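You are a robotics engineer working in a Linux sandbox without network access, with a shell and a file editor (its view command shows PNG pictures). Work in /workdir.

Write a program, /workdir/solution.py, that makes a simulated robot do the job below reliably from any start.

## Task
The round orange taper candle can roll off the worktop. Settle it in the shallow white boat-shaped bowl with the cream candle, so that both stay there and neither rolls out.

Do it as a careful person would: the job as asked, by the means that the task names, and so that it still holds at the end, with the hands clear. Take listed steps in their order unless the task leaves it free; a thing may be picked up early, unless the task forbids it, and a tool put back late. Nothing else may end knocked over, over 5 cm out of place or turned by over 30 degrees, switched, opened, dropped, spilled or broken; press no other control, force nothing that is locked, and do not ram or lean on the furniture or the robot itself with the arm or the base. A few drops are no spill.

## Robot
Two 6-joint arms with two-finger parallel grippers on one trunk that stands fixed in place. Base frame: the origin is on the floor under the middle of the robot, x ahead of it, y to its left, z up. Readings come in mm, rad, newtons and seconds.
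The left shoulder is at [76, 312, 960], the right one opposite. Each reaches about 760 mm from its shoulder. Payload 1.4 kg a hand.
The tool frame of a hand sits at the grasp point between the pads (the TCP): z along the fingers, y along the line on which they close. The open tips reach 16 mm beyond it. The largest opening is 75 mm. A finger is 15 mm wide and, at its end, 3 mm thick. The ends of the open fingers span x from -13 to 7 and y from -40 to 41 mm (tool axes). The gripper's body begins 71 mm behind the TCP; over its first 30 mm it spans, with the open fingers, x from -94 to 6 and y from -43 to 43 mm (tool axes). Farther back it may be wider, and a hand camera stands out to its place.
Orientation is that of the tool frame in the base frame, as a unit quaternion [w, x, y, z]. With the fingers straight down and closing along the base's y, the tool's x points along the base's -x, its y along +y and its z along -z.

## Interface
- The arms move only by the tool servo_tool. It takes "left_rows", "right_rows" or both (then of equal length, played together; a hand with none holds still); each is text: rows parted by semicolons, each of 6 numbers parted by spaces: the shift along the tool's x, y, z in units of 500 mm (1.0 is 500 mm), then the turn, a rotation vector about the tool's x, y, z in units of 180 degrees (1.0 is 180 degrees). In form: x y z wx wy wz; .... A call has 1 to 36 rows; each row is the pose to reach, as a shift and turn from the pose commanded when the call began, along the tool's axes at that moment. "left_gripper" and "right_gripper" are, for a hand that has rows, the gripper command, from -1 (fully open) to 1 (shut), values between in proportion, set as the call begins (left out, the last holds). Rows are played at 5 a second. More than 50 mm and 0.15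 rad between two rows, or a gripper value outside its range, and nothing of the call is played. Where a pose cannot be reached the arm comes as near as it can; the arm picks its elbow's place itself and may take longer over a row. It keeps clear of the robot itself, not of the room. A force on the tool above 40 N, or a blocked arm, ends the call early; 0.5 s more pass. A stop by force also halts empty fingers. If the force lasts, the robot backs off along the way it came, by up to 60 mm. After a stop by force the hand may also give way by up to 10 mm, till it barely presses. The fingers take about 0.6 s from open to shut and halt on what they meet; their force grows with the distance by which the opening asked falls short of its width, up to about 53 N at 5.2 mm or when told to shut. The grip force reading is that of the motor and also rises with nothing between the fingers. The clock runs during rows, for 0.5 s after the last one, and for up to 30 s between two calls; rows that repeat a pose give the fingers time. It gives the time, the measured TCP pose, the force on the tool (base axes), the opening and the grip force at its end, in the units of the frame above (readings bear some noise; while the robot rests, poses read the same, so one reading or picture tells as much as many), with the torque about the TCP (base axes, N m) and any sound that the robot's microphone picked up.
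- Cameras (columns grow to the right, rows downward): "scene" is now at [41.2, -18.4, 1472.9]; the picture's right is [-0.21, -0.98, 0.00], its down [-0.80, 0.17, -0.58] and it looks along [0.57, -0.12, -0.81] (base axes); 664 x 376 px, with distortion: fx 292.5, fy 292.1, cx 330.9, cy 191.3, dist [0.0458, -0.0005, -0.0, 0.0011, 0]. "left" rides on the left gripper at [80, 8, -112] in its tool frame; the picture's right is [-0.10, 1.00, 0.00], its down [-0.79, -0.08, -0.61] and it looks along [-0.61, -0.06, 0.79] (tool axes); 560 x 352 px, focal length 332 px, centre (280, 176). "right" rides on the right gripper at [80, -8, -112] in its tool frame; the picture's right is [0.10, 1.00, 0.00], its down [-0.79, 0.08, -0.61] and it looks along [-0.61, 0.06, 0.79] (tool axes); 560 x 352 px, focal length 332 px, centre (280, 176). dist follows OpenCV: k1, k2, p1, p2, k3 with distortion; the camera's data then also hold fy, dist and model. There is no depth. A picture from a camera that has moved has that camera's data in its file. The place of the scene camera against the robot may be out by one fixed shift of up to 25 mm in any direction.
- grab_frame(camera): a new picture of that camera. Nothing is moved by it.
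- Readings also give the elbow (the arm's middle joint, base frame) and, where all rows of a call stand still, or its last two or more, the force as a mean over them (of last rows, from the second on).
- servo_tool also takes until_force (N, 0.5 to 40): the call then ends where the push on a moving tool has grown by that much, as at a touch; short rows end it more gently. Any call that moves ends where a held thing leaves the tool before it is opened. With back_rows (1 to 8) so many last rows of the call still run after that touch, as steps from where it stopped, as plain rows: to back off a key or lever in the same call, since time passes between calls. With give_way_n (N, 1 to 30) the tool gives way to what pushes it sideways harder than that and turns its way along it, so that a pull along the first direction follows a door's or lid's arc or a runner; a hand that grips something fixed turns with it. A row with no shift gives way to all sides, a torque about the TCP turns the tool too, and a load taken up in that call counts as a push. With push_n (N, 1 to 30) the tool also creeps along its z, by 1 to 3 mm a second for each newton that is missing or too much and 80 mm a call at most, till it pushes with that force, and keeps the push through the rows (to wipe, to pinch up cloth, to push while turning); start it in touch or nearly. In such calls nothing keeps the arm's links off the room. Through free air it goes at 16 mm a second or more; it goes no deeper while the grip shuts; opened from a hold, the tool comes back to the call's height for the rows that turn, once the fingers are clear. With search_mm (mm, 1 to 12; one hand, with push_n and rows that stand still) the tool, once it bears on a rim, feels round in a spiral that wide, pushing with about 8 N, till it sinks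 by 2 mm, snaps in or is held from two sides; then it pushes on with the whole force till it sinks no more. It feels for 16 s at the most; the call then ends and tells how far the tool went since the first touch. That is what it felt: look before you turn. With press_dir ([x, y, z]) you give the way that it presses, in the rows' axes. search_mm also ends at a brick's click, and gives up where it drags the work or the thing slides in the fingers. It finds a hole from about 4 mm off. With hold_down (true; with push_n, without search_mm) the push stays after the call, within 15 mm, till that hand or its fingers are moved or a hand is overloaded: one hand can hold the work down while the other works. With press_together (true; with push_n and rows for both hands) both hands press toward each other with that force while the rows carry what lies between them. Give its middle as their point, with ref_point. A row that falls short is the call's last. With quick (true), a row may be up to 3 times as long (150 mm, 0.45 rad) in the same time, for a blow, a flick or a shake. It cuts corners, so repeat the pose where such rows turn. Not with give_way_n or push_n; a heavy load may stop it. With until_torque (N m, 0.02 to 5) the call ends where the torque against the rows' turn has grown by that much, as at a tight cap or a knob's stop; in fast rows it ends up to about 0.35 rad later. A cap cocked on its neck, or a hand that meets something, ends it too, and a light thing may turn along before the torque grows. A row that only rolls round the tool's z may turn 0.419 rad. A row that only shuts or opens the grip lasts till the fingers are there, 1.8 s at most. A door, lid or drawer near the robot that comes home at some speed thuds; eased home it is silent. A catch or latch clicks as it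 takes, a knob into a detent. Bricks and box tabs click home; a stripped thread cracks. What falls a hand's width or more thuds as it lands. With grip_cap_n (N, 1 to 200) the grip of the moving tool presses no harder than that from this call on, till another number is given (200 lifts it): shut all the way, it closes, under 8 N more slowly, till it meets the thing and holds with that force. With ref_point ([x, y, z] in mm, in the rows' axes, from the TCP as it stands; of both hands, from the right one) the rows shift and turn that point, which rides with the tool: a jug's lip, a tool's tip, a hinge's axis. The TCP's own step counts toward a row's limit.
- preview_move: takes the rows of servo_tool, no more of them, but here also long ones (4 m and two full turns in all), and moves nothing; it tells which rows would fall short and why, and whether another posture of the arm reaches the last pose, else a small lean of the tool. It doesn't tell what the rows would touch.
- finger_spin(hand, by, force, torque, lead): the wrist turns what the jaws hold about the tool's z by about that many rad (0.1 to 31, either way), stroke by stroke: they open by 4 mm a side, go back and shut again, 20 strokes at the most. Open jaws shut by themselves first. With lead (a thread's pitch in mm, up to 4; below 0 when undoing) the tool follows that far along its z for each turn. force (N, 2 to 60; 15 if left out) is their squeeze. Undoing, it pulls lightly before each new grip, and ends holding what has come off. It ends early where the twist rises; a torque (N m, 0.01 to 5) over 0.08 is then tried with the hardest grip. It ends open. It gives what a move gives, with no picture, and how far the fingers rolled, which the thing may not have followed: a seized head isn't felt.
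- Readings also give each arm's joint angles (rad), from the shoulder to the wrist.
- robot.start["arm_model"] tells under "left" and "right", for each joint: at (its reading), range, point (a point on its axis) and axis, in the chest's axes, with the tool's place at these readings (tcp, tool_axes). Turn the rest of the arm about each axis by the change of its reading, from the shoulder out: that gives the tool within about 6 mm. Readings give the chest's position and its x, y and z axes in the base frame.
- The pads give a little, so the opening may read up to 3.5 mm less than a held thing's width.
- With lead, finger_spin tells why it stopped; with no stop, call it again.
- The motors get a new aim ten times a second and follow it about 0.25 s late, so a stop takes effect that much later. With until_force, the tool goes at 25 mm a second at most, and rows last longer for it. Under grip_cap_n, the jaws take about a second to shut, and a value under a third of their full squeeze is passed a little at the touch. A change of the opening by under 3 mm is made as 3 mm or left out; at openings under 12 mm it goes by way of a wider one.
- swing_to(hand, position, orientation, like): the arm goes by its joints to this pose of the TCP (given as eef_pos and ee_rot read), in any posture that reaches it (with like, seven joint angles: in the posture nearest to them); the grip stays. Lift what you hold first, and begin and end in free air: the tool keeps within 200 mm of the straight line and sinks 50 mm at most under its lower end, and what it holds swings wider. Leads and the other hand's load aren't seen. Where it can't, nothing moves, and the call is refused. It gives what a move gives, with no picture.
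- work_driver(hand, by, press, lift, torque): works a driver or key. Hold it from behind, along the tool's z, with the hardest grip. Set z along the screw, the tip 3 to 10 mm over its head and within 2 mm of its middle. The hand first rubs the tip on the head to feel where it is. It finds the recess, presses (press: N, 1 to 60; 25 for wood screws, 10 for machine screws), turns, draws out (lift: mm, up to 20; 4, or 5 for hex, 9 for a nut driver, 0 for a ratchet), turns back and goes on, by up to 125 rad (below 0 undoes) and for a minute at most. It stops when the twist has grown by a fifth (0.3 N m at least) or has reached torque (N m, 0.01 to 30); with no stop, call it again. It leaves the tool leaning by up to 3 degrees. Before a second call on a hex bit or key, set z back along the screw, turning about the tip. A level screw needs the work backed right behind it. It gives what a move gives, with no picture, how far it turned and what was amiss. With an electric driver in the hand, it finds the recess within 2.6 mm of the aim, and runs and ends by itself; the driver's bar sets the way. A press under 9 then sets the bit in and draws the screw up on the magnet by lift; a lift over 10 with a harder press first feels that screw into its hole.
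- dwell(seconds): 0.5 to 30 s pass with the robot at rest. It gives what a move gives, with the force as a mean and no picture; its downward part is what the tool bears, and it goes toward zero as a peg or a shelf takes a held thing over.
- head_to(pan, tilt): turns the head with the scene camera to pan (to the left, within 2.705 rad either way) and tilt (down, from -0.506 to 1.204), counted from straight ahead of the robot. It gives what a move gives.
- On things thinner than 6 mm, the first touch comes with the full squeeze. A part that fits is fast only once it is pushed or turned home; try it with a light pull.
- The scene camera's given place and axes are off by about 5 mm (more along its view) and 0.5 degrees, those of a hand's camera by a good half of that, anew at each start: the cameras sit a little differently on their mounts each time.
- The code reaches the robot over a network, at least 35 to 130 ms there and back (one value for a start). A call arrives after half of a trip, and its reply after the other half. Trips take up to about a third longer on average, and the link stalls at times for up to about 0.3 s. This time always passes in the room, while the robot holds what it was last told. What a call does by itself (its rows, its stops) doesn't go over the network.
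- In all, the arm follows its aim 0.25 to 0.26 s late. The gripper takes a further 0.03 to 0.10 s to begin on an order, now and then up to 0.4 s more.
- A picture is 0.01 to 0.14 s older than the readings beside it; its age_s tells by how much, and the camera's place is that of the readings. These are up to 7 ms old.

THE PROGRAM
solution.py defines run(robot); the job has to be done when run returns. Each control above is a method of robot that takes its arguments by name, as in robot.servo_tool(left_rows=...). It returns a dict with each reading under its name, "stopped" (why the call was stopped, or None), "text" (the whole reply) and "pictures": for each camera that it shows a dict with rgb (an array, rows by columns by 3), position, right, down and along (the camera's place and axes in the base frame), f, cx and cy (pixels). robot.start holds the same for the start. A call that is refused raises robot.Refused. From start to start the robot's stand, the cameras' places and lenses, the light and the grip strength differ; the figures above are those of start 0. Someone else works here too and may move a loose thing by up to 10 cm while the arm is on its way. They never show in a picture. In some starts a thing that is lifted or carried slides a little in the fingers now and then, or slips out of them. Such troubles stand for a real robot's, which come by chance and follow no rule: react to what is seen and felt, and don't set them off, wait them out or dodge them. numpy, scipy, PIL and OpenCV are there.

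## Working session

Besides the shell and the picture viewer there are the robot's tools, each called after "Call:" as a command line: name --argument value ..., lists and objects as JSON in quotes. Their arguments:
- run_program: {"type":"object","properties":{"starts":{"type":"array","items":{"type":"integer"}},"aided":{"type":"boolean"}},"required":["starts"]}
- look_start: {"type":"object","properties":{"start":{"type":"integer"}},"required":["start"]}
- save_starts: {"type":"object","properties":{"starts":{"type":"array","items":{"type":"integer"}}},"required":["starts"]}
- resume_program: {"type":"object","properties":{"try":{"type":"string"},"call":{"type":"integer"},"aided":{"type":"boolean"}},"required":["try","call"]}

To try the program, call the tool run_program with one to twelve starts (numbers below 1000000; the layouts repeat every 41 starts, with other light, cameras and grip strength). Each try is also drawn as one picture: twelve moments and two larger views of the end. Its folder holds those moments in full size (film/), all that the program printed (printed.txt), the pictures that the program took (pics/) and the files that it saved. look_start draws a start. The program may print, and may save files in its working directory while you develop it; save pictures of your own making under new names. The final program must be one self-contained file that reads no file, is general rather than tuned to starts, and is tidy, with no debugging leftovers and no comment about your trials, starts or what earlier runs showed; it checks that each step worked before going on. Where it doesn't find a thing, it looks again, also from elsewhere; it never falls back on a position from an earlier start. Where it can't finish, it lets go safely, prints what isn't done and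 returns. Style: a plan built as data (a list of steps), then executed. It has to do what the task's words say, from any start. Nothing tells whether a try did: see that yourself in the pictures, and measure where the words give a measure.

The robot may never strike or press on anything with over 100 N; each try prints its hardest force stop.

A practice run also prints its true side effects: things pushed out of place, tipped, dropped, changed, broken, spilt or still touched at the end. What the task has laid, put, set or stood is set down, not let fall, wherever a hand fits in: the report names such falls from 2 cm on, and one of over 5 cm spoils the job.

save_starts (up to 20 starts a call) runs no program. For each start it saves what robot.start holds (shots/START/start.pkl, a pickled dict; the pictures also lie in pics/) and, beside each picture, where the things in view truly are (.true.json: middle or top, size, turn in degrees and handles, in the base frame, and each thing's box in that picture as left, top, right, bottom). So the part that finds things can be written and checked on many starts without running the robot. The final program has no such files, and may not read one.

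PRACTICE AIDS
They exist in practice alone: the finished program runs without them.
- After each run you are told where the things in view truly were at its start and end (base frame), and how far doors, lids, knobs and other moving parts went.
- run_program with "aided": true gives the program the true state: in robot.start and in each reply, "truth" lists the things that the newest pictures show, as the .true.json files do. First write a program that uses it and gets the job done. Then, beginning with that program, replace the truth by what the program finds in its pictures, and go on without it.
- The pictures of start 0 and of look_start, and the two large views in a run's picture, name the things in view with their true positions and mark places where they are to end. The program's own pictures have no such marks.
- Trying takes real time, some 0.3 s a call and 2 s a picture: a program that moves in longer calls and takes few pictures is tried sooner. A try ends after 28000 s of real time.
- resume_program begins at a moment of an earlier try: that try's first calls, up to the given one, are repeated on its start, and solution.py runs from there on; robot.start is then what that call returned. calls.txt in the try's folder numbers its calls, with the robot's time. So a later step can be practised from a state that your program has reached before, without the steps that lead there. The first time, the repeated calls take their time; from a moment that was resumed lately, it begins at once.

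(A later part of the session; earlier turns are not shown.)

Call:
run_program --starts '[0,2,5,11]' --aided true

```text
start 0: the program ran to its end; ended at 181 s after 70 calls; force stops 0; side effects: none; picture: runs/008_start0/film.png
truly, at the start (base frame, mm): taper candle middle [425.0, 149.0, 929.0], turned -90.0 degrees; boat-shaped fruit bowl middle [585.0, -108.0, 967.0], turned -128.0 degrees; taper candle middle [534.0, -130.0, 986.0], turned -85.0 degrees
truly, at the end (base frame, mm): taper candle middle [609.0, -113.0, 972.0], turned -37.0 degrees; boat-shaped fruit bowl middle [585.0, -107.0, 967.0], turned -129.0 degrees; taper candle middle [534.0, -129.0, 986.0], turned -85.0 degrees
5, 0.6, 2.2]), 'F', [0.8, 0.9, 2.5], 'gap', 18.2) (0.0s)
    send (3, 'err', array([-0.1,  0.2,  6. ]), 'F', [-3.5, -0.2, 1.1], 'gap', 18.2) (0.0s)
    send (3, 'err', array([-0.2, -0.1,  6.5]), 'F', [-3.4, -0.4, 2.3], 'gap', 18.2) (0.0s)
    send (3, 'err', array([ 0.6, -0.1,  5.4]), 'F', [-8.6, -4.2, 1.7], 'gap', 18.2) (0.0s)
    send (3, 'err', array([ 0.2, -1.3,  4. ]), 'F', [-5.3, -1.6, 4.6], 'gap', 18.2) (0.0s)
   #29 scene t=162 bo:36/0.92 ca:26/1.00 cr:24/1.00 wo:28/1.00 h [929.] bowl [ 582.  -105.3   52.3] cand [ 610.9 -113.4  980.8 -119.2   -2.4] inbowl [  11.2  -27.8   51.8 -171.5   -2.4] hold [ 31.9   0.3 -12.3   0.2 -36.8]  TRUE [614, -115, 978]-32/93 [585, -107, 967]-129/0 [534, -129, 986]-85/66
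   #30 right t=162 bo:17/0.76 ca:26/0.96 cr:19/0.95 wo!:0/0.00 h [928.9] bowl [ 582.8 -104.2   52.2] cand [ 610.1 -113.5  981.5 -118.4   -3.3] inbowl [   9.3  -27.3   52.6 -170.6   -3.3] hold [ 31.    0.3 -11.2   0.1 -36.1]  TRUE [614, -115, 978]-32/93 [585, -107, 967]-129/0 [534, -129, 986]-85/66
release right
    set_fingers (('right', 32.0), 32.2, 0.1) (0.0s)
withdraw right
    send (14, 'err', array([  4.8,  -0.7, -10.5]), 'F', [5.8, 1.8, 0.9], 'gap', 32.2) (0.0s)
stand_by right
    plan_route [14. 34. 57. 66. 66. 66. 64. 60. 54. 47. 42. 43. 53. 69. 79. 72.] (1.4s)
    send (19, 'err', array([-4.2,  5.7,  7.3]), 'F', [1.0, 0.0, 1.7], 'gap', 32.2) (0.0s)
survey
   #31 scene t=175 bo:65/0.94 ca:64/1.00 cr:47/1.00 wo:38/1.00 h [928.9] bowl [ 582.7 -104.1   52.2] cand [ 612.2 -112.7  969.7 -119.7   -3.8] inbowl [  11.3  -28.6   40.8 -171.9   -3.8]   TRUE [609, -113, 972]-37/93 [585, -107, 967]-129/0 [534, -129, 986]-85/66
   #32 right t=175 bo:61/0.95 ca:64/1.00 cr:48/0.83 wo:20/0.95 h [929.] bowl [ 584.4 -104.1   52.1] cand [ 606.9 -112.   975.3 -119.5   -4.1] inbowl [   7.6  -22.6   46.3 -171.5   -4.1]   TRUE [609, -113, 972]-37/93 [585, -107, 967]-129/0 [534, -129, 986]-85/66
stays_at_rest
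   #33 scene t=180 bo:63/0.94 ca:64/0.98 cr:46/0.98 wo:37/1.00 h [929.] bowl [ 584.4 -104.2   52. ] cand [ 607.  -112.6  975.2 -119.5   -4. ] inbowl [   7.3  -22.9   46.2 -171.6   -4. ]   TRUE [609, -113, 972]-37/93 [585, -107, 967]-129/0 [534, -129, 986]-85/66
   #34 right t=180 bo:61/0.97 ca:64/1.00 cr:48/0.88 wo:20/0.95 h [929.2] bowl [ 584.5 -104.2   51.9] cand [ 606.3 -112.3  975.9 -119.7   -4. ] inbowl [   7.1  -22.1   46.8 -171.6   -4. ]   TRUE [609, -113, 972]-37/93 [585, -107, 967]-129/0 [534, -129, 986]-85/66
Done: both candles lie at rest in the bowl.

start 2: the program ran to its end; ended at 187 s after 70 calls; force stops 0; side effects: none; picture: runs/008_start2/film.png
truly, at the start (base frame, mm): taper candle middle [525.0, 49.0, 929.0], turned -90.0 degrees; boat-shaped fruit bowl middle [685.0, -208.0, 967.0], turned -128.0 degrees; taper candle middle [634.0, -230.0, 986.0], turned -85.0 degrees
truly, at the end (base frame, mm): taper candle middle [705.0, -218.0, 971.0], turned -31.0 degrees; boat-shaped fruit bowl middle [685.0, -208.0, 967.0], turned -128.0 degrees; taper candle middle [634.0, -230.0, 986.0], turned -82.0 degrees
 goal_in_bowl (array([  8.4,  56.4,  43. ,  23.9,  67.2, -57.5]), array([  25.9,  -18.4,   53.9, -161.5,  -11.9,   43.6]), np.float64(0.0)) (0.7s)
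    plan_route [20. 19. 19. 18. 17. 17. 15. 13. 12. 11. 10.  9.  8.  6.  5.  4.] (1.7s)
    send (9, 'err', array([ 0.7,  0.3, -2.6]), 'F', [-3.3, -1.2, -0.9], 'gap', 17.8) (0.0s)
    send (3, 'err', array([-0.5, -0.1,  0.9]), 'F', [-1.1, -0.5, 0.1], 'gap', 17.8) (0.0s)
   #29 scene t=166 bo:32/0.88 ca:17/0.94 cr!:1/1.00 wo:27/0.89 h [928.5] bowl [ 681.6 -204.1   51.7] cand [ 711.4 -196.9  983.1 -110.1  -11.6] inbowl [  24.2  -18.9   54.5 -161.7  -11.6] hold [ 36.2  -0.5 -17.2  -0.1 -38.1]  TRUE [710, -198, 982]-42/102 [685, -208, 967]-128/0 [634, -230, 986]-85/66
   #30 right t=166 bo!:16/0.25 ca!:4/1.00 cr!:11/0.00 wo!:0/0.00 h [928.5] bowl [ 681.6 -204.1   51.7] cand [ 711.4 -196.8  983.1 -110.1  -11.6] inbowl [  24.2  -18.9   54.5 -161.7  -11.6] hold [ 36.2  -0.5 -17.2  -0.1 -38.1]  TRUE [710, -198, 982]-42/102 [685, -208, 967]-128/0 [634, -230, 986]-85/66
release right
    set_fingers (('right', 32.0), 31.9, 0.2) (0.0s)
withdraw right
    send (15, 'err', array([4.8, 0.4, 4.7]), 'F', [4.7, 0.6, -0.5], 'gap', 31.9) (0.0s)
stand_by right
    plan_route [19. 33. 52. 68. 79. 79. 69. 56. 44. 36. 46. 47. 50. 56. 63. 72.] (1.3s)
    send (17, 'err', array([-0.3, -0.5,  9.7]), 'F', [1.9, 1.5, 2.3], 'gap', 31.9) (0.0s)
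survey
   #31 scene t=181 bo:61/0.98 ca:57/0.93 cr:41/0.98 wo:42/1.00 h [928.4] bowl [ 683.7 -200.3   51.7] cand [ 703.5 -215.8  972.3 -110.1  -10.4] inbowl [   0.1  -25.1   44.  -161.9  -10.4]   TRUE [705, -218, 971]-31/91 [685, -208, 967]-128/0 [634, -230, 986]-82/65
   #32 right t=181 bo:54/0.98 ca:64/1.00 cr:48/0.81 wo!:14/0.93 h [928.1] bowl [ 684.3 -200.4   51.8] cand [ 702.2 -213.7  973.5 -121.4   -2.1] inbowl [   0.6  -22.3   45.5 -173.2   -2.1]   TRUE [705, -218, 971]-31/91 [685, -208, 967]-128/0 [634, -230, 986]-82/65
stays_at_rest
   #33 scene t=186 bo:62/0.98 ca:64/1.00 cr:41/0.98 wo:44/1.00 h [928.1] bowl [ 684.3 -200.4   51.8] cand [ 703.4 -212.4  973.8 -121.4   -2. ] inbowl [   2.4  -22.4   45.7 -173.2   -2. ]   TRUE [705, -218, 971]-31/91 [685, -208, 967]-128/0 [634, -230, 986]-82/65
   #34 right t=186 bo:53/0.96 ca:64/1.00 cr:48/0.88 wo:14/1.00 h [928.2] bowl [ 684.4 -200.4   51.8] cand [ 702.3 -213.   974.  -121.6   -1.8] inbowl [   1.1  -21.9   45.8 -173.5   -1.8]   TRUE [705, -218, 971]-31/91 [685, -208, 967]-128/0 [634, -230, 986]-82/65
Done: both candles lie at rest in the bowl.

start 5: the program ran to its end; ended at 116 s after 49 calls; force stops 0; side effects: none; picture: runs/008_start5/film.png
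truly, at the start (base frame, mm): taper candle middle [475.0, 99.0, 929.0], turned -90.0 degrees; boat-shaped fruit bowl middle [635.0, -158.0, 967.0], turned -128.0 degrees; taper candle middle [584.0, -180.0, 986.0], turned -85.0 degrees; right oven door middle [405.0, -681.0, 823.0], turned to 0.0 degrees (shut 0.0, open 105.0)
truly, at the end (base frame, mm): taper candle middle [655.0, -169.0, 972.0], turned -32.0 degrees; boat-shaped fruit bowl middle [635.0, -158.0, 967.0], turned -128.0 degrees; taper candle middle [584.0, -180.0, 986.0], turned -85.0 degrees
truly, parts that move: right oven door turns from 0 (shut) to 105 (open) degrees: 0 at the start, 0 to 0 on the way, 0 at the end
.8]), 'F', [-5.6, -1.1, -2.5], 'gap', 18.0) (0.0s)
    send (3, 'err', array([-0.2,  0.5,  2.8]), 'F', [-13.2, -4.6, -3.3], 'gap', 18.0) (0.0s)
    send (3, 'err', array([-0.2,  0.5,  2.3]), 'F', [-13.5, -4.4, -2.9], 'gap', 18.0) (0.0s)
    send (3, 'err', array([ 0.3, -0.8,  2.7]), 'F', [0.8, -0.4, 3.2], 'gap', 18.0) (0.0s)
    send (3, 'err', array([-0.2, -0.1, -0. ]), 'F', [-9.2, -2.2, -1.0], 'gap', 18.0) (0.0s)
   #21 scene t=98 bo:36/0.94 ca:24/1.00 cr:22/1.00 wo:26/1.00 h [925.8] bowl [ 634.1 -159.6   52. ] cand [ 651.3 -166.   982.4 -122.5    5.2] inbowl [   5.5  -17.5   56.6 -174.5    5.2] hold [ 25.1   0.6  -7.8   0.7 -39.3]  TRUE [653, -165, 983]-27/86 [635, -158, 967]-128/0 [584, -180, 986]-85/66
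   #22 right t=98 bo:17/0.76 ca:27/0.93 cr:22/0.82 wo!:0/0.00 h [925.8] bowl [ 634.6 -158.9   52. ] cand [ 652.  -164.7  982.6 -122.2    4.4] inbowl [   6.2  -17.3   56.8 -174.2    4.4] hold [ 23.6   0.5  -6.8   0.8 -38.6]  TRUE [653, -165, 983]-27/86 [635, -158, 967]-128/0 [584, -180, 986]-85/66
release right
    set_fingers (('right', 32.0), 31.9, 0.1) (0.0s)
withdraw right
    send (15, 'err', array([  2.7,   2.5, -10.7]), 'F', [3.6, -0.5, 0.0], 'gap', 31.9) (0.0s)
stand_by right
    plan_route [34. 45. 50. 53. 58. 65. 72. 60. 48. 38. 42. 42. 45. 52. 60. 70.] (1.5s)
    send (16, 'err', array([-2.5,  2.8,  5.2]), 'F', [0.4, 0.7, 0.8], 'gap', 31.9) (0.0s)
survey
   #23 scene t=110 bo:62/0.97 ca:64/1.00 cr:43/0.98 wo:43/1.00 h [925.8] bowl [ 635.8 -158.1   52. ] cand [ 649.6 -167.8  977.9 -126.1    3.3] inbowl [   0.8  -16.8   52.1 -178.1    3.3]   TRUE [655, -169, 972]-32/91 [635, -158, 967]-128/0 [584, -180, 986]-85/66
   #24 right t=110 bo:53/0.98 ca:60/1.00 cr:47/0.77 wo:17/0.94 h [925.8] bowl [ 635.2 -157.1   52.2] cand [ 652.4 -170.1  974.3 -121.8    0. ] inbowl [   0.2  -21.6   48.5 -174.     0. ]   TRUE [655, -169, 972]-32/91 [635, -158, 967]-128/0 [584, -180, 986]-85/66
stays_at_rest
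   #25 scene t=115 bo:62/0.95 ca:61/1.00 cr:43/0.93 wo:43/1.00 h [925.8] bowl [ 635.2 -157.    52.1] cand [ 652.  -170.8  973.9 -121.9   -0.1] inbowl [  -0.5  -21.6   48.2 -174.    -0.1]   TRUE [655, -169, 972]-32/91 [635, -158, 967]-128/0 [584, -180, 986]-85/66
   #26 right t=115 bo:52/0.98 ca:60/1.00 cr:48/0.81 wo:17/0.94 h [925.9] bowl [ 635.3 -157.    52.1] cand [ 652.4 -170.6  974.  -121.6   -0.4] inbowl [  -0.2  -21.8   48.1 -173.6   -0.4]   TRUE [655, -169, 972]-32/91 [635, -158, 967]-128/0 [584, -180, 986]-85/66
Done: both candles lie at rest in the bowl.

start 11: the program ran to its end; ended at 542 s after 231 calls; force stops 0; side effects: candle is still touched; picture: runs/008_start11/film.png
truly, at the start (base frame, mm): taper candle middle [525.0, 99.0, 929.0], turned -90.0 degrees; boat-shaped fruit bowl middle [685.0, -158.0, 967.0], turned -128.0 degrees; taper candle middle [634.0, -180.0, 986.0], turned -85.0 degrees; right oven door middle [455.0, -681.0, 823.0], turned to 0.0 degrees (shut 0.0, open 105.0)
truly, at the end (base frame, mm): taper candle middle [727.0, -155.0, 983.0], turned -61.0 degrees; boat-shaped fruit bowl middle [686.0, -156.0, 967.0], turned -129.0 degrees; taper candle middle [637.0, -178.0, 986.0], turned -85.0 degrees; ribbed plant pot middle [810.0, 33.0, 995.0], turned -90.0 degrees; potted fern middle [779.0, 79.0, 1096.0], turned -89.0 degrees; white bottle vase middle [985.0, -114.0, 1092.0], turned -90.0 degrees
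truly, parts that move: right oven door turns from 0 (shut) to 105 (open) degrees: 0 at the start, 0 to 0 on the way, 0 at the end
   58.1 -177.2  -16.4] hold [ 32.4  -1.2 -16.5   0.3 -41.1]  TRUE [727, -155, 983]-61/108 [686, -156, 967]-129/0 [637, -178, 986]-85/66
   #141 right t=526 bo!:13/0.00 ca!:1/1.00 cr!:4/0.00 wo!:0/0.00 h [925.9] bowl [ 685.8 -156.5   51.6] cand [ 726.6 -152.4  984.  -125.6  -16.4] inbowl [  28.6  -29.4   58.1 -177.2  -16.4] hold [ 32.4  -1.2 -16.5   0.3 -41.1]  TRUE [727, -155, 983]-61/108 [686, -156, 967]-129/0 [637, -178, 986]-85/66
    goal_in_bowl (array([ 13.9,  58.4,  35.9,  24.8,  79.6, -40.2]), array([  15.8,  -22. ,   57.3, -178.5,  -12.3,   33.9]), np.float64(6.7)) (0.6s)
    goal_in_bowl (array([ 13.5,  58.8,  37. ,  21.6,  77. , -40.8]), array([  22.5,  -26. ,   54.6, -176.3,  -14.1,   34.6]), np.float64(3.9)) (0.6s)
lower_into_bowl right [  22.5  -26.    54.6 -176.3  -14.1   34.6]
    goal_in_bowl (array([ 13.5,  57.5,  40.3,  18.4,  77.4, -40. ]), array([  23.3,  -26. ,   54.1, -176.8,  -15.2,   35. ]), np.float64(3.3)) (0.6s)
    plan_route [-2. -0.  2.  5.  8. 12. 12. 12. 12. 11. 11.  8.  6.  5.  3.  2.] (1.6s)
   #142 scene t=526 bo:29/0.90 ca!:13/0.46 cr!:56/0.41 wo:28/1.00 h [925.9] bowl [ 685.8 -156.5   51.6] cand [ 726.6 -152.4  984.  -125.6  -16.4] inbowl [  28.6  -29.4   58.1 -177.2  -16.4] hold [ 32.4  -1.2 -16.5   0.3 -41.1]  TRUE [727, -155, 983]-61/108 [686, -156, 967]-129/0 [637, -178, 986]-85/66
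   #143 right t=526 bo!:13/0.00 ca!:1/1.00 cr!:4/0.25 wo!:0/0.00 h [925.9] bowl [ 685.8 -156.5   51.6] cand [ 726.6 -152.4  984.  -125.6  -16.4] inbowl [  28.6  -29.4   58.1 -177.2  -16.4] hold [ 32.4  -1.2 -16.5   0.3 -41.1]  TRUE [727, -155, 983]-61/108 [686, -156, 967]-129/0 [637, -178, 986]-85/66
    set_fingers (('right', None), 17.8, 60.6) (0.0s)
   #144 scene t=537 bo:29/0.90 ca!:13/0.46 cr!:56/0.41 wo:28/1.00 h [925.9] bowl [ 685.8 -156.6   51.6] cand [ 726.6 -152.4  984.  -125.6  -16.4] inbowl [  28.6  -29.4   58.1 -177.2  -16.4] hold [ 32.4  -1.2 -16.5   0.3 -41.1]  TRUE [727, -155, 983]-61/108 [686, -156, 967]-129/0 [637, -178, 986]-85/66
   #145 right t=537 bo!:13/0.00 ca!:1/1.00 cr!:4/0.00 wo!:0/0.00 h [925.9] bowl [ 685.8 -156.6   51.6] cand [ 726.6 -152.4  984.  -125.6  -16.4] inbowl [  28.6  -29.4   58.1 -177.2  -16.4] hold [ 32.4  -1.2 -16.5   0.3 -41.1]  TRUE [727, -155, 983]-61/108 [686, -156, 967]-129/0 [637, -178, 986]-85/66
    set_fingers (('right', None), 17.8, 60.0) (0.0s)
Setback: the candle is not to be seen
Not done: the orange candle is not settled in the bowl with the cream one; the candle is not to be seen
```

```bash
cd /workdir; grep -v '^   #' runs/008_start11/printed.txt | cut -c1-220 | head -150
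```

```text
survey
calibrate right
    plan_route [18. 23. 28. 34. 41. 48. 48. 48. 41. 56. 67. 69. 72. 76. 74. 71.] (1.3s)
    send (21, 'err', array([ 0.3, -0.6,  2.5]), 'F', [2.4, -0.2, 1.1], 'gap', 75.0) (0.0s)
    plan_bowl (('right', True), array([-42.5,   0. ,  46.1,   0. , -40. ]), array([-12.9, -23.8,  53.7, 163.1,  -5.3,  -1. ]), np.float64(18.8), 'J', array([ 0.1,  0. , -0. , -1. , -0.4, -1.8])) (12.0s)
    plan_bowl (('right', False), array([ 29.9,   0. ,  -9.8,   0. , -33.9]), array([  23.8,  -18.4,   53.1, -164.4,  -11.3,   43.1]), np.float64(0.3), 'J', array([ 0.1,  0. , -0. , -1. , -0.4, -1.8])) (7.7s)
    plan_spot (array([  75. ,  283.5, -158.5]), np.float64(2.2)) (0.9s)
    plan_shift ('right', array([-58.9,   0. ,  59.1,   0. , -39.6]), np.float64(2.8)) (1.4s)
    plan_shift ('left', array([-58.5,   0. ,  59.5,   0. , -40. ]), np.float64(2.8)) (1.4s)
reach right [-58.9   0.   59.1   0.  -39.6]
    set_fingers (('right', 42.0), 42.0, 0.0) (0.0s)
    goal_lying (array([ 51.9,  50.2,  46.7,  55.9, 121.5,  45.8]), np.float64(0.3)) (0.0s)
    plan_route [79. 79. 79. 79. 79. 79. 79. 79. 79. 79. 79. 79. 79. 71. 50. 41.] (0.0s)
    send (19, 'err', array([ 1.7, -2.6, -7.3]), 'F', [-3.9, -7.2, -2.9], 'gap', 42.0) (0.0s)
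    goal_lying (array([ 52.2,  46.5,  53.2,  53.5, 121. ,  46.6]), np.float64(0.0)) (0.0s)
    send (6, 'err', array([ 0. , -0.6, -0.8]), 'F', [3.3, 5.1, 1.3], 'gap', 42.0) (0.0s)
    send (3, 'err', array([-0.7, -1. ,  0.9]), 'F', [-3.1, -3.9, -1.3], 'gap', 42.0) (0.0s)
    goal_lying (array([ 52.1,  46.5,  53.3,  53.5, 121.1,  46.7]), np.float64(0.0)) (0.0s)
    send (7, 'err', array([-0.5,  3. ,  4.6]), 'F', [0.0, 1.8, 1.6], 'gap', 42.0) (0.0s)
    send (3, 'err', array([ 0.7,  0. , -3. ]), 'F', [-1.8, -1.2, 0.2], 'gap', 42.0) (0.0s)
    send (3, 'err', array([0.2, 0.5, 0.9]), 'F', [-0.3, -1.0, -0.6], 'gap', 42.0) (0.0s)
grip right
    set_fingers (('right', 0), 12.2, 59.7) (0.0s)
lift right
    send (8, 'err', array([-1.7, -2.1, -8.3]), 'F', [-2.4, -5.1, -1.8], 'gap', 12.1) (0.0s)
lower_onto_worktop right [ 75.  283.5  -2.8]
    goal_lying (array([ 30.8,  13.7, 105.1,  21.6,  96.6,  10.4]), np.float64(0.0)) (0.0s)
    plan_route [12. 20. 28. 35. 41. 39. 35. 31. 28. 25. 24. 27. 31. 22. 13.  3.] (1.5s)
    send (17, 'err', array([-4. , -1. , -1.4]), 'F', [4.8, 3.2, 0.6], 'gap', 12.1) (0.0s)
    goal_lying (array([ 30.7,  13.6, 105.1,  21.8,  96.6,  10.5]), np.float64(0.0)) (0.0s)
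    plan_route [17. 17. 17. 17. 18. 18. 16. 15. 14. 13. 11. 10.  8.  6.  4.  3.] (1.6s)
    send (7, 'err', array([0.7, 1.6, 3.3]), 'F', [0.9, 1.0, 0.4], 'gap', 12.1) (0.0s)
    send (3, 'err', array([-1.8, -0.2, -2.2]), 'F', [-0.5, 0.0, 0.5], 'gap', 12.1) (0.0s)
    send (3, 'err', array([-0.6,  0.1, -1.6]), 'F', [2.3, 1.2, -0.5], 'gap', 12.1) (0.0s)
    send (3, 'err', array([ 0.4, -0.9, -1.2]), 'F', [2.6, 2.4, 0.0], 'gap', 12.1) (0.0s)
release right
    set_fingers (('right', 32.0), 32.2, 0.0) (0.0s)
withdraw right
    send (14, 'err', array([4. , 1.6, 3.4]), 'F', [0.1, 0.0, -1.3], 'gap', 32.2) (0.0s)
stand_by right
    plan_route [45. 55. 68. 79. 79. 79. 79. 79. 79. 79. 79. 79. 79. 79. 79. 74.] (0.0s)
    send (15, 'err', array([-0.2,  0.7,  1. ]), 'F', [0.7, 0.6, -0.9], 'gap', 32.2) (0.0s)
survey
    plan_bowl (('right', True), array([ 31.9,   0. , -13. ,   0. , -36.2]), array([  22.9,  -22.6,   53.1, -165.9,   -9.9,   43.5]), np.float64(0.4), 'J', array([-0. , -0.2, -0.4, -0.6, -0.1, -2.1])) (11.4s)
reach right [ 31.9   0.  -13.    0.  -36.2]
    set_fingers (('right', 42.0), 42.1, 0.0) (0.0s)
    goal_lying (array([28.2, 43. , 59.9, 40.6, 94.3,  7.5]), np.float64(0.0)) (0.0s)
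    plan_route [74. 79. 79. 79. 79. 79. 79. 79. 79. 75. 71. 59. 52. 49. 48. 37.] (1.3s)
    send (15, 'err', array([ 0.4, -5.7, -2.3]), 'F', [-2.7, -1.3, -1.3], 'gap', 42.1) (0.0s)
    goal_lying (array([29.3, 43.3, 59.1, 41.3, 96.6,  7.4]), np.float64(26.6)) (0.0s)
Setback: the candle has moved out of the way of this grip
    set_fingers (('right', 42.1), 42.1, 0.0) (0.0s)
withdraw right
    send (14, 'err', array([-1.5,  2.9, -1. ]), 'F', [2.5, 2.0, 0.3], 'gap', 42.1) (0.0s)
stand_by right
    plan_route [-59. -42. -23.  -4.  15.  35.  35.  35.  41.  51.  65.  55.  47.  40.  35.  27.] (1.2s)
    send (20, 'err', array([-2.7,  1. ,  2.1]), 'F', [-0.3, 0.1, 2.0], 'gap', 42.1) (0.0s)
survey
    plan_bowl (('right', True), array([ 33.8,   0. , -16.5,   0. , -38.6]), array([  18.4,  -19.4,   52.5, -167.4,   -8.5,   41.4]), np.float64(0.4), 'J', array([-0.4, -0.1, -0.3, -0.5, -0.3, -2.4])) (11.3s)
reach right [ 33.8   0.  -16.5   0.  -38.6]
    set_fingers (('right', 42.0), 42.1, 0.0) (0.0s)
    goal_lying (array([28.9, 42. , 62.4, 37. , 95.8,  7.4]), np.float64(0.0)) (0.0s)
    plan_route [29. 30. 36. 45. 57. 65. 42. 34. 41. 38. 43. 46. 45. 43. 36. 36.] (1.2s)
    send (17, 'err', array([-1.5,  0.1, -2.2]), 'F', [-5.4, -2.6, -1.6], 'gap', 42.1) (0.0s)
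    goal_lying (array([28.7, 42.2, 62.1, 37.2, 95.2,  7.6]), np.float64(0.0)) (0.0s)
    send (9, 'err', array([-2.8,  0.3,  2.4]), 'F', [-5.7, -2.6, -0.9], 'gap', 42.1) (0.0s)
    send (3, 'err', array([2.9, 0.7, 3.6]), 'F', [-3.7, -0.9, 0.0], 'gap', 42.1) (0.0s)
    send (3, 'err', array([1. , 0.5, 2.4]), 'F', [0.4, 0.7, 2.0], 'gap', 42.1) (0.0s)
    send (3, 'err', array([-0.2, -0.1, -0.4]), 'F', [-3.7, -0.5, 0.4], 'gap', 42.1) (0.0s)
    goal_lying (array([28.9, 42.3, 61.7, 37.5, 96.2,  7.3]), np.float64(0.0)) (0.0s)
    send (7, 'err', array([-2.3, -1.6, -5.5]), 'F', [-5.9, -3.1, -0.9], 'gap', 42.1) (0.0s)
    send (3, 'err', array([2.9, 0.7, 4.6]), 'F', [-0.5, -0.3, -1.1], 'gap', 42.1) (0.0s)
    send (3, 'err', array([-0.3,  0.7,  2.6]), 'F', [-2.4, -1.7, 0.9], 'gap', 42.1) (0.0s)
    send (3, 'err', array([-0.3, -0.1,  1.2]), 'F', [-0.7, 0.1, 2.2], 'gap', 42.1) (0.0s)
grip right
    set_fingers (('right', 0), 17.8, 59.8) (0.0s)
lift right
    send (7, 'err', array([ -2.5,  -0. , -13.9]), 'F', [-0.2, 0.2, -3.0], 'gap', 17.8) (0.0s)
lower_into_bowl right [  18.4  -19.4   52.5 -167.4   -8.5   41.4]
    goal_in_bowl (array([ 14.6,  55.7,  43. ,  22.1,  76.9, -52.5]), array([  21.1,  -18.7,   53.3, -167.8,   -8.7,   40.3]), np.float64(0.0)) (0.7s)
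    plan_route [ 4. 21. 36. 43. 44. 49. 38. 30. 17. 30. 41. 35. 30. 26. 17.  2.] (1.8s)
    send (29, 'err', array([-0.5, -2.9,  5.1]), 'F', [-8.7, -1.3, -3.2], 'gap', 17.8) (0.0s)
    goal_in_bowl (array([ 14.5,  55.7,  43. ,  21.4,  76.9, -52.3]), array([  20.9,  -19.8,   52.7, -167.8,   -8.8,   40.6]), np.float64(-0.1)) (0.6s)
    plan_route [32. 31. 29. 28. 26. 25. 24. 24. 23. 17. 14. 12. 10.  8.  5.  2.] (1.5s)
    send (8, 'err', array([0.5, 2. , 0.2]), 'F', [-7.5, -1.7, -3.0], 'gap', 17.8) (0.0s)
    goal_in_bowl (array([ 14.6,  55.6,  43.3,  21.3,  76.9, -52.7]), array([  20.5,  -20. ,   52.2, -167.6,   -8.6,   40.8]), np.float64(-0.1)) (0.7s)
    plan_route [17. 16. 15. 14. 13. 12. 12. 11. 10.  9.  9.  8.  7.  6.  5.  4.] (1.7s)
    send (9, 'err', array([0.8, 0.2, 2.5]), 'F', [-3.5, -1.2, -0.6], 'gap', 17.8) (0.0s)
    send (3, 'err', array([ 0.1, -0.2, -0.7]), 'F', [-5.9, -2.2, -0.8], 'gap', 17.8) (0.0s)
    set_fingers (('right', None), 17.8, 59.9) (0.0s)
    set_fingers (('right', None), 17.8, 60.2) (0.0s)
Setback: the candle is not to be seen
    goal_in_bowl (array([ 14.7,  56.3,  43.5,  18. ,  80.7, -53. ]), array([  20.4,  -29.4,   56.6, -169.8,   -8.2,   45. ]), np.float64(2.4)) (0.6s)
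    goal_in_bowl (array([ 14.5,  56.2,  43.1,  20.2,  78. , -52.7]), array([  20.7,  -23.4,   53.6, -168.1,   -8.2,   42.7]), np.float64(0.1)) (0.6s)
lower_into_bowl right [  20.7  -23.4   53.6 -168.1   -8.2   42.7]
    goal_in_bowl (array([ 14.5,  56.1,  43.3,  20.1,  78. , -52.6]), array([  20.6,  -23.4,   53.5, -168.1,   -8.3,   42.7]), np.float64(-0.0)) (0.6s)
    plan_route [ 2.  3.  5.  7.  8. 10. 10. 10.  9.  9.  9.  8.  6.  5.  4.  2.] (1.7s)
    set_fingers (('right', None), 17.8, 59.9) (0.0s)
    set_fingers (('right', None), 17.8, 60.5) (0.0s)
Setback: the candle is not to be seen
    goal_in_bowl (array([ 14.8,  54.7,  45.2,  19.3,  79.7, -52.7]), array([  16.8,  -22.5,   56.9, -169.1,   -7.7,   43.5]), np.float64(2.9)) (0.6s)
    goal_in_bowl (array([ 14.6,  56. ,  43.1,  20.8,  78.6, -52.4]), array([  19. ,  -22.5,   53.6, -168.6,   -7.8,   42.5]), np.float64(0.1)) (0.6s)
lower_into_bowl right [  19.   -22.5   53.6 -168.6   -7.8   42.5]
    goal_in_bowl (array([ 14.6,  56.1,  43. ,  20.7,  78.5, -52.4]), array([  19.4,  -22.8,   53.5, -168.5,   -7.9,   42.5]), np.float64(-0.0)) (0.6s)
    plan_route [1. 3. 4. 6. 7. 8. 9. 9. 9. 9. 9. 8. 7. 5. 4. 3.] (1.7s)
    set_fingers (('right', None), 17.8, 59.8) (0.0s)
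    set_fingers (('right', None), 17.8, 59.8) (0.0s)
Setback: the candle is not to be seen
    goal_in_bowl (array([ 14.2,  55.4,  43.9,  20.7,  75.3, -53.7]), array([  21.4,  -19.8,   54.5, -165.5,   -8.2,   42.3]), np.float64(0.9)) (0.7s)
    goal_in_bowl (array([ 14.4,  55.8,  43.2,  21. ,  76.5, -52.5]), array([  21. ,  -20. ,   53.3, -167. ,   -8.3,   41.8]), np.float64(-0.0)) (0.7s)
lower_into_bowl right [  21.   -20.    53.3 -167.    -8.3   41.8]
    goal_in_bowl (array([ 14.3,  55.9,  43. ,  21.2,  76.5, -52.4]), array([  20.5,  -20.2,   53. , -167.1,   -8.4,   41.6]), np.float64(-0.1)) (0.7s)
    plan_route [ 1.  3.  6.  8.  9.  9. 10. 10. 10. 10.  9.  8.  7.  5.  4.  3.] (1.7s)
    set_fingers (('right', None), 17.8, 60.3) (0.0s)
    set_fingers (('right', None), 17.8, 59.3) (0.0s)
Setback: the candle is not to be seen
    goal_in_bowl (array([ 14.8,  56.7,  42.3,  19.7,  79.4, -51.6]), array([ 19.7, -26.2,  54.4, 190. ,  -8.7,  43.1]), np.float64(1.0)) (0.6s)
    goal_in_bowl (array([ 14.6,  56.1,  43.1,  20.2,  77.3, -52.7]), array([ 20.3, -22.6,  53.8, 192.1,  -8.4,  42.6]), np.float64(0.1)) (0.6s)
lower_into_bowl right [ 20.3 -22.6  53.8 192.1  -8.4  42.6]
    goal_in_bowl (array([ 14.6,  56.2,  43. ,  20.3,  77.4, -52.5]), array([ 20.3, -22.5,  53.7, 192. ,  -8.4,  42.5]), np.float64(-0.0)) (0.6s)
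    plan_route [3. 4. 6. 7. 8. 9. 9. 8. 8. 8. 8. 7. 6. 5. 4. 3.] (1.7s)
    set_fingers (('right', None), 17.8, 60.2) (0.0s)
    set_fingers (('right', None), 17.8, 59.8) (0.0s)
Setback: the candle is not to be seen
    goal_in_bowl (array([ 13.8,  55.9,  40.5,  27.6,  71.6, -60.4]), array([  17.1,  -17.1,   58.3, -160.3,   -4. ,   42.5]), np.float64(5.9)) (0.6s)
    goal_in_bowl (array([ 14.3,  55.6,  42.6,  23.1,  74.7, -54.4]), array([  19.3,  -17.9,   54.9, -165.6,   -7.3,   41.6]), np.float64(1.1)) (0.6s)
lower_into_bowl right [  19.3  -17.9   54.9 -165.6   -7.3   41.6]
    goal_in_bowl (array([ 14.3,  55.6,  43. ,  22.4,  74.8, -53.9]), array([  19.4,  -18.4,   53.8, -166. ,   -7.7,   41.5]), np.float64(0.0)) (0.6s)
    plan_route [ 3.  5.  7.  9. 11. 12. 12. 12. 12. 11. 11. 10.  8.  7.  5.  3.] (1.7s)
    set_fingers (('right', None), 17.8, 60.2) (0.0s)
    set_fingers (('right', None), 17.8, 60.3) (0.0s)
Setback: the candle is not to be seen
    goal_in_bowl (array([ 14.4,  56.1,  42.2,  21.8,  77.6, -50.7]), array([ 16.9, -21.2,  54. , 190.1,  -8.8,  40.7]), np.float64(1.8)) (0.6s)
    goal_in_bowl (array([ 14.4,  56. ,  43. ,  21.1,  76.5, -53.2]), array([ 19.7, -21.3,  53.7, 192.5,  -7.9,  42.2]), np.float64(0.1)) (0.6s)
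lower_into_bowl right [ 19.7 -21.3  53.7 192.5  -7.9  42.2]
    goal_in_bowl (array([ 14.4,  56. ,  43. ,  21.1,  76.5, -53.2]), array([ 19.7, -21.3,  53.7, 192.5,  -7.9,  42.2]), np.float64(-0.0)) (0.6s)
    plan_route [3. 4. 5. 6. 7. 9. 9. 9. 9. 9. 9. 8. 7. 6. 4. 3.] (1.8s)
    set_fingers (('right', None), 17.8, 59.5) (0.0s)
    set_fingers (('right', None), 17.8, 60.2) (0.0s)
Setback: the candle is not to be seen
    goal_in_bowl (array([ 14.4,  55.8,  43. ,  21.5,  76.2, -53.3]), array([  19.2,  -20.1,   53.7, -167.1,   -7.8,   41.9]), np.float64(0.2)) (0.6s)
    goal_in_bowl (array([ 14.4,  55.9,  43. ,  21.4,  75.9, -53.3]), array([  19.8,  -20.2,   53.6, -166.9,   -8. ,   41.9]), np.float64(-0.0)) (0.7s)
lower_into_bowl right [  19.8  -20.2   53.6 -166.9   -8.    41.9]
    goal_in_bowl (array([ 14.4,  55.9,  43. ,  21.4,  75.9, -53.3]), array([  19.8,  -20.2,   53.6, -166.9,   -8. ,   41.9]), np.float64(-0.0)) (0.6s)
    plan_route [2. 4. 5. 6. 6. 6. 6. 6. 7. 7. 8. 8. 7. 6. 4. 3.] (1.6s)
    set_fingers (('right', None), 17.8, 60.3) (0.0s)
    set_fingers (('right', None), 17.8, 59.9) (0.0s)
Setback: the candle is not to be seen
    goal_in_bowl (array([ 14.3,  56. ,  43. ,  21. ,  75.6, -53.1]), array([  20.7,  -20.4,   53.5, -166.7,   -8.3,   41.9]), np.float64(0.2)) (0.7s)
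    goal_in_bowl (array([ 14.3,  56. ,  43. ,  21. ,  75.5, -53.3]), array([  21. ,  -20.5,   53.4, -166.5,   -8.3,   42. ]), np.float64(-0.1)) (0.6s)
```

View /workdir/runs/008_start11/film.png

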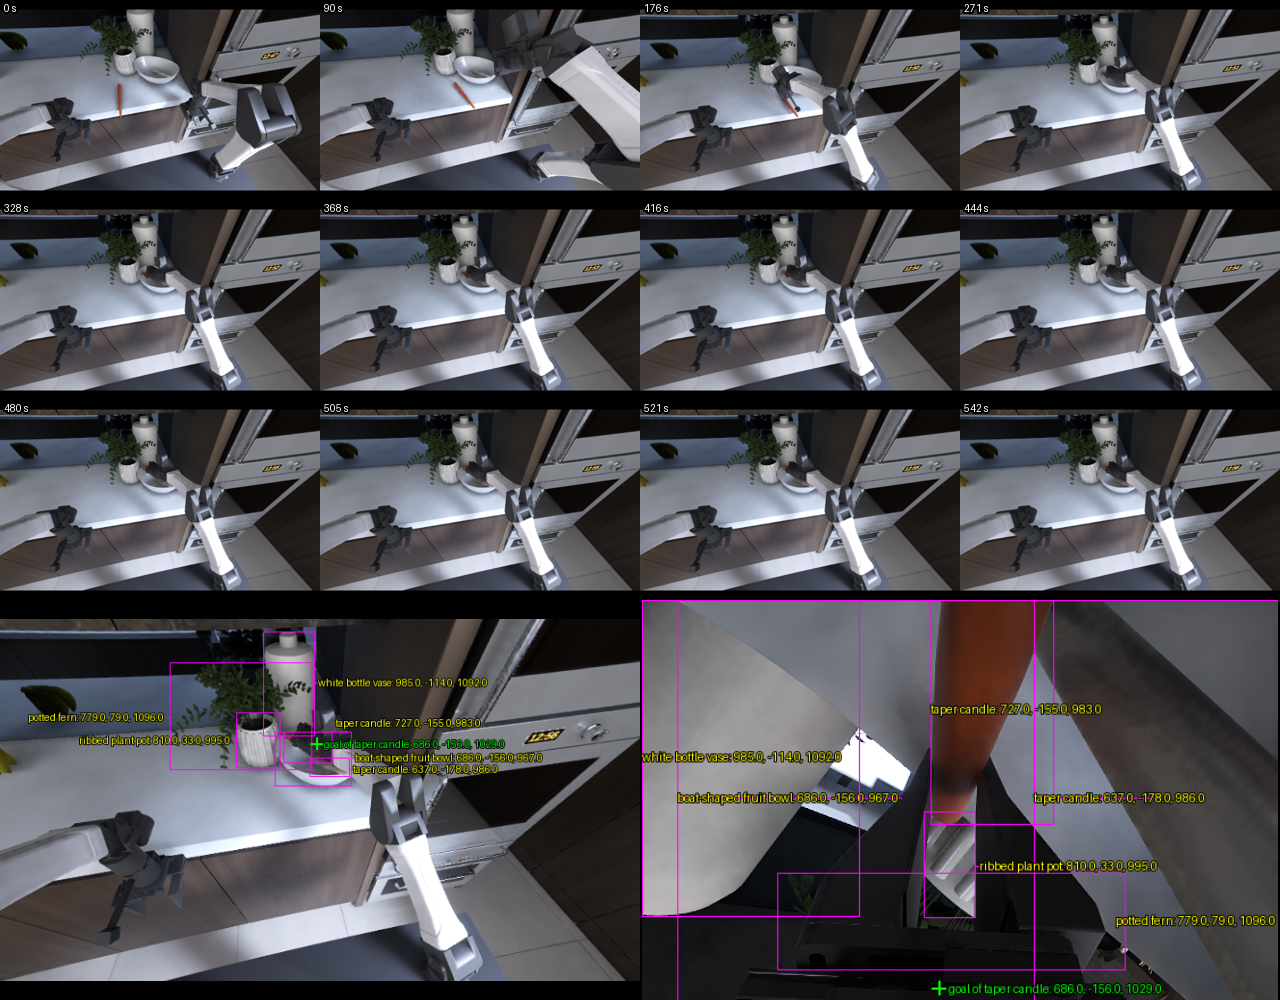

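```bash
cd /workdir && grep -n '' runs/008_start11/printed.txt | sed -n '50,135p' | grep '#\|Setback\|reach\|stand' | cut -c1-300
```

```text
50:   #14 right t=80 bo!:11/0.00 ca:27/1.00 cr!:0/0.00 wo!:12/1.00 h [925.] bowl [ 683.8 -158.3   51.8] cand [ 526.2  -48.5  931.3 -159.1   -0.9] inbowl [-11.3 191.7   6.3 149.1  -0.9] hold [-58.   -0.2  60.8  -0.6 -39.4]  TRUE [528, -48, 931]-69/91 [685, -158, 967]-128/0 [634, -180, 986]-85/66
55:stand_by right
59:   #15 scene t=90 bo:57/0.95 ca:64/1.00 cr:64/0.95 wo:35/1.00 h [925.1] bowl [ 683.7 -159.    51.8] cand [ 526.6  -46.6  931.8 -159.1   -0.5] inbowl [ -8.9 193.    6.7 149.1  -0.5]   TRUE [527, -46, 930]-69/92 [685, -158, 967]-128/0 [634, -180, 986]-85/66
60:   #16 right t=90 bo:55/0.93 ca:32/1.00 cr:64/0.97 wo:17/1.00 h [924.9] bowl [ 684.6 -158.8   51.7] cand [ 525.   -47.7  931.6 -158.7   -1.7] inbowl [-11.7 194.1   6.7 149.6  -1.7]   TRUE [527, -46, 930]-69/92 [685, -158, 967]-128/0 [634, -180, 986]-85/66
62:reach right [ 31.9   0.  -13.    0.  -36.2]
67:   #17 scene t=109 bo:30/0.87 ca:39/1.00 cr!:0/0.00 wo:34/0.94 h [924.9] bowl [425.9 439.1 104.2] cand [ 526.6  -47.1  931.6 -158.7   -1.5] inbowl [-496.1   21.7    6.7   97.1   -1.5]   TRUE [527, -46, 930]-69/92 [685, -158, 967]-128/0 [634, -180, 986]-85/66
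68:   #18 right t=109 bo!:0/0.00 ca:42/1.00 cr!:0/0.00 wo!:0/0.00 h [925.2] bowl [425.3 439.3 104.3] cand [ 525.   -46.3  932.2 -158.8   -1.5] inbowl [-495.2   23.3    7.1   96.9   -1.5]   TRUE [527, -46, 930]-69/92 [685, -158, 967]-128/0
70:Setback: the candle has moved out of the way of this grip
74:stand_by right
78:   #19 scene t=124 bo:30/0.90 ca:64/1.00 cr!:0/0.00 wo:51/0.86 h [925.2] bowl [425.  439.3 104.5] cand [ 526.7  -46.4  932.3 -158.7   -1.4] inbowl [-495.7   22.8    7.1   96.8   -1.4]   TRUE [527, -46, 930]-69/92 [685, -158, 967]-128/0 [634, -180, 986]-85/66
79:   #20 right t=124 bo!:0/0.00 ca!:0/0.00 cr!:0/0.00 wo!:4/0.00 h [925.2] bowl [425.  439.3 104.5] cand [ 526.7  -46.4  932.3 -158.7   -1.4] inbowl [-495.7   22.8    7.1   96.8   -1.4]   TRUE [527, -46, 930]-69/92 [685, -158, 967]-128/0 [634, -180, 986]-85/66
80:   #21 scene t=128 bo:80/0.95 ca:64/0.98 cr:64/0.98 wo:47/0.96 h [925.2] bowl [ 684.4 -158.5   51.7] cand [ 526.5  -46.6  932.3 -158.8   -1.3] inbowl [-10.  193.3   7.1 149.5  -1.3]   TRUE [527, -46, 930]-69/92 [685, -158, 967]-128/0 [634, -180, 986]-85/66
82:reach right [ 33.8   0.  -16.5   0.  -38.6]
87:   #22 scene t=149 bo:38/0.58 ca:19/1.00 cr!:0/0.00 wo:31/0.97 h [925.3] bowl [ 684.4 -158.4   51.9] cand [ 526.8  -46.6  932.4 -158.8   -1.3] inbowl [ -9.2 193.    7.1 149.3  -1.3]   TRUE [527, -46, 930]-69/92 [685, -158, 967]-128/0
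88:   #23 right t=149 bo:16/1.00 ca:42/1.00 cr!:0/0.00 wo!:0/0.00 h [925.4] bowl [ 684.4 -158.3   51.9] cand [ 527.7  -46.2  932.9 -158.9   -1.4] inbowl [ -8.4 192.5   7.5 149.2  -1.4]   TRUE [527, -46, 930]-69/92 [685, -158, 967]-128/0
94:   #24 scene t=159 bo:53/0.72 ca:16/1.00 cr!:0/0.00 wo:35/0.86 h [925.5] bowl [ 684.4 -158.7   51.6] cand [ 528.1  -46.   933.  -158.8   -1.4] inbowl [ -8.7 192.5   7.5 149.5  -1.4]   TRUE [527, -46, 930]-69/92 [685, -158, 967]-128/0
95:   #25 right t=159 bo!:10/0.30 ca:43/1.00 cr!:0/0.00 wo!:0/0.00 h [925.5] bowl [ 684.4 -158.8   51.6] cand [ 528.   -47.1  933.1 -159.1   -1.4] inbowl [ -9.6 191.9   7.6 149.3  -1.4]   TRUE [527, -46, 930]-69/92 [685, -158, 967]-128/0
101:   #26 scene t=169 bo:54/0.80 ca:17/0.94 cr!:0/0.00 wo:37/0.84 h [925.5] bowl [ 684.3 -158.8   51.6] cand [ 527.7  -46.9  933.1 -159.2   -1.4] inbowl [ -9.7 192.3   7.6 149.3  -1.4]   TRUE [527, -46, 930]-69/92 [685, -158, 967]-128/0
102:   #27 right t=169 bo!:8/0.25 ca:44/1.00 cr!:0/0.00 wo!:0/0.00 h [925.5] bowl [ 684.4 -158.8   51.6] cand [ 528.1  -46.7  933.2 -159.1   -1.4] inbowl [ -9.3 192.1   7.7 149.4  -1.4]   TRUE [527, -46, 930]-69/92 [685, -158, 967]-128/0
107:   #28 scene t=176 bo:52/0.79 ca:14/1.00 cr!:0/0.00 wo:36/0.86 h [925.5] bowl [ 684.3 -159.1   51.4] cand [ 521.7  -51.6  945.  -158.8    0.8] inbowl [-17.3 194.1  19.5 149.7   0.8] hold [ 30.8  -0.1 -17.8   0.  -38.1]  TRUE [520, -53, 939]-68/88 [685, -158, 967]-128/0
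108:   #29 right t=176 bo!:9/0.33 ca:26/1.00 cr!:0/0.00 wo!:0/0.00 h [925.4] bowl [ 684.3 -158.8   51.4] cand [ 521.6  -52.6  944.1 -159.7    2.2] inbowl [-18.3 193.5  18.8 148.9   2.2] hold [ 31.5  -0.9 -17.5   1.  -39.6]  TRUE [520, -53, 940]-68/88 [685, -158, 967]-128/0
113:   #30 scene t=190 bo:35/0.89 ca!:13/0.38 cr:49/1.00 wo:26/1.00 h [925.4] bowl [ 684.3 -158.6   51.6] cand [ 700.4 -163.3 1089.8 -121.1  -15.9] inbowl [   6.3  -15.5  164.4 -172.7  -15.9] hold [ 31.5  -0.9 -17.5   1.  -39.6]  TRUE [700, -161, 1087]-63/105 [685, -158, 967]-128/0 [634, -180, 986]-
114:   #31 right t=190 bo:18/1.00 ca:26/1.00 cr!:0/0.00 wo!:0/0.00 h [925.5] bowl [ 684.7 -158.6   51.5] cand [ 700.1 -163.2 1086.9 -121.   -15.4] inbowl [   6.   -15.   161.4 -172.5  -15.4] hold [ 32.4  -0.6 -17.5   0.6 -39.7]  TRUE [700, -161, 1087]-63/105 [685, -158, 967]-128/0 [634, -180, 986]-8
118:   #32 scene t=195 bo:29/0.86 ca!:14/1.00 cr!:12/1.00 wo:25/1.00 h [925.5] bowl [ 684.6 -158.2   51.6] cand [ 714.6 -157.9 1010.6 -118.5  -11.9] inbowl [  18.8  -23.3   85.1 -170.1  -11.9] hold [ 32.4  -0.6 -17.5   0.6 -39.7]  TRUE [714, -156, 1010]-51/102 [685, -158, 967]-128/0 [634, -180, 986]
119:   #33 right t=195 bo!:13/0.77 ca:24/1.00 cr!:10/0.20 wo!:0/0.00 h [925.6] bowl [ 684.6 -158.2   51.6] cand [ 714.8 -158.3 1010.2 -118.4  -11.9] inbowl [  18.7  -23.7   84.6 -170.   -11.9] hold [ 33.   -0.6 -17.3   0.5 -39.6]  TRUE [714, -156, 1010]-51/102 [685, -158, 967]-128/0 [634, -180, 986]
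124:   #34 scene t=203 bo:32/0.84 ca!:12/0.83 cr!:0/0.00 wo:28/1.00 h [925.6] bowl [ 684.6 -158.3   51.5] cand [ 714.1 -154.7  977.5 -116.2   -8. ] inbowl [  21.2  -20.8   51.9 -167.7   -8. ] hold [ 33.   -0.6 -17.3   0.5 -39.6]  TRUE [714, -155, 978]-41/98 [685, -158, 967]-128/0 [634, -180, 986]-85
125:   #35 right t=203 bo:17/0.94 ca!:9/1.00 cr!:15/0.47 wo!:0/0.00 h [925.7] bowl [ 685.1 -158.2   51.5] cand [ 713.6 -154.2  979.7 -115.9   -7.6] inbowl [  20.9  -19.7   54.  -167.5   -7.6] hold [ 33.   -0.7 -17.3   0.5 -39.6]  TRUE [714, -155, 978]-41/98 [685, -158, 967]-128/0 [634, -180, 986]-85
127:   #36 scene t=209 bo:31/0.84 ca!:13/0.69 cr!:0/0.00 wo:28/1.00 h [925.8] bowl [ 685.1 -158.3   51.5] cand [ 713.6 -154.2  979.6 -115.9   -7.7] inbowl [  20.9  -19.7   53.9 -167.4   -7.7] hold [ 33.   -0.7 -17.4   0.5 -39.6]  TRUE [714, -155, 978]-41/98 [685, -158, 967]-128/0 [634, -180, 986]-85
128:   #37 right t=209 bo:17/0.94 ca!:9/1.00 cr:15/0.60 wo!:0/0.00 h [925.8] bowl [ 685.3 -158.2   51.5] cand [ 713.4 -153.8  979.8 -115.9   -7.6] inbowl [  21.   -19.3   54.  -167.4   -7.6] hold [ 32.9  -0.7 -17.3   0.5 -39.6]  TRUE [714, -155, 978]-41/98 [685, -158, 967]-128/0 [634, -180, 986]-85/
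130:Setback: the candle is not to be seen
131:   #38 scene t=214 bo:31/0.81 ca!:13/0.77 cr!:0/0.00 wo:28/1.00 h [925.8] bowl [ 685.2 -158.3   51.5] cand [ 713.7 -153.8  980.7 -115.9   -7.6] inbowl [  21.3  -19.4   54.9 -167.4   -7.6] hold [ 32.9  -0.7 -17.3   0.5 -39.6]  TRUE [714, -155, 978]-41/98 [685, -158, 967]-128/0 [634, -180, 986]-85
132:   #39 right t=214 bo:17/0.94 ca!:10/1.00 cr!:15/0.47 wo!:0/0.00 h [925.8] bowl [ 685.3 -158.3   51.5] cand [ 713.7 -153.7  980.8 -115.9   -7.6] inbowl [  21.3  -19.3   55.  -167.3   -7.6] hold [ 32.9  -0.7 -17.3   0.5 -39.6]  TRUE [714, -155, 978]-41/98 [685, -158, 967]-128/0 [634, -180, 986]-8
```

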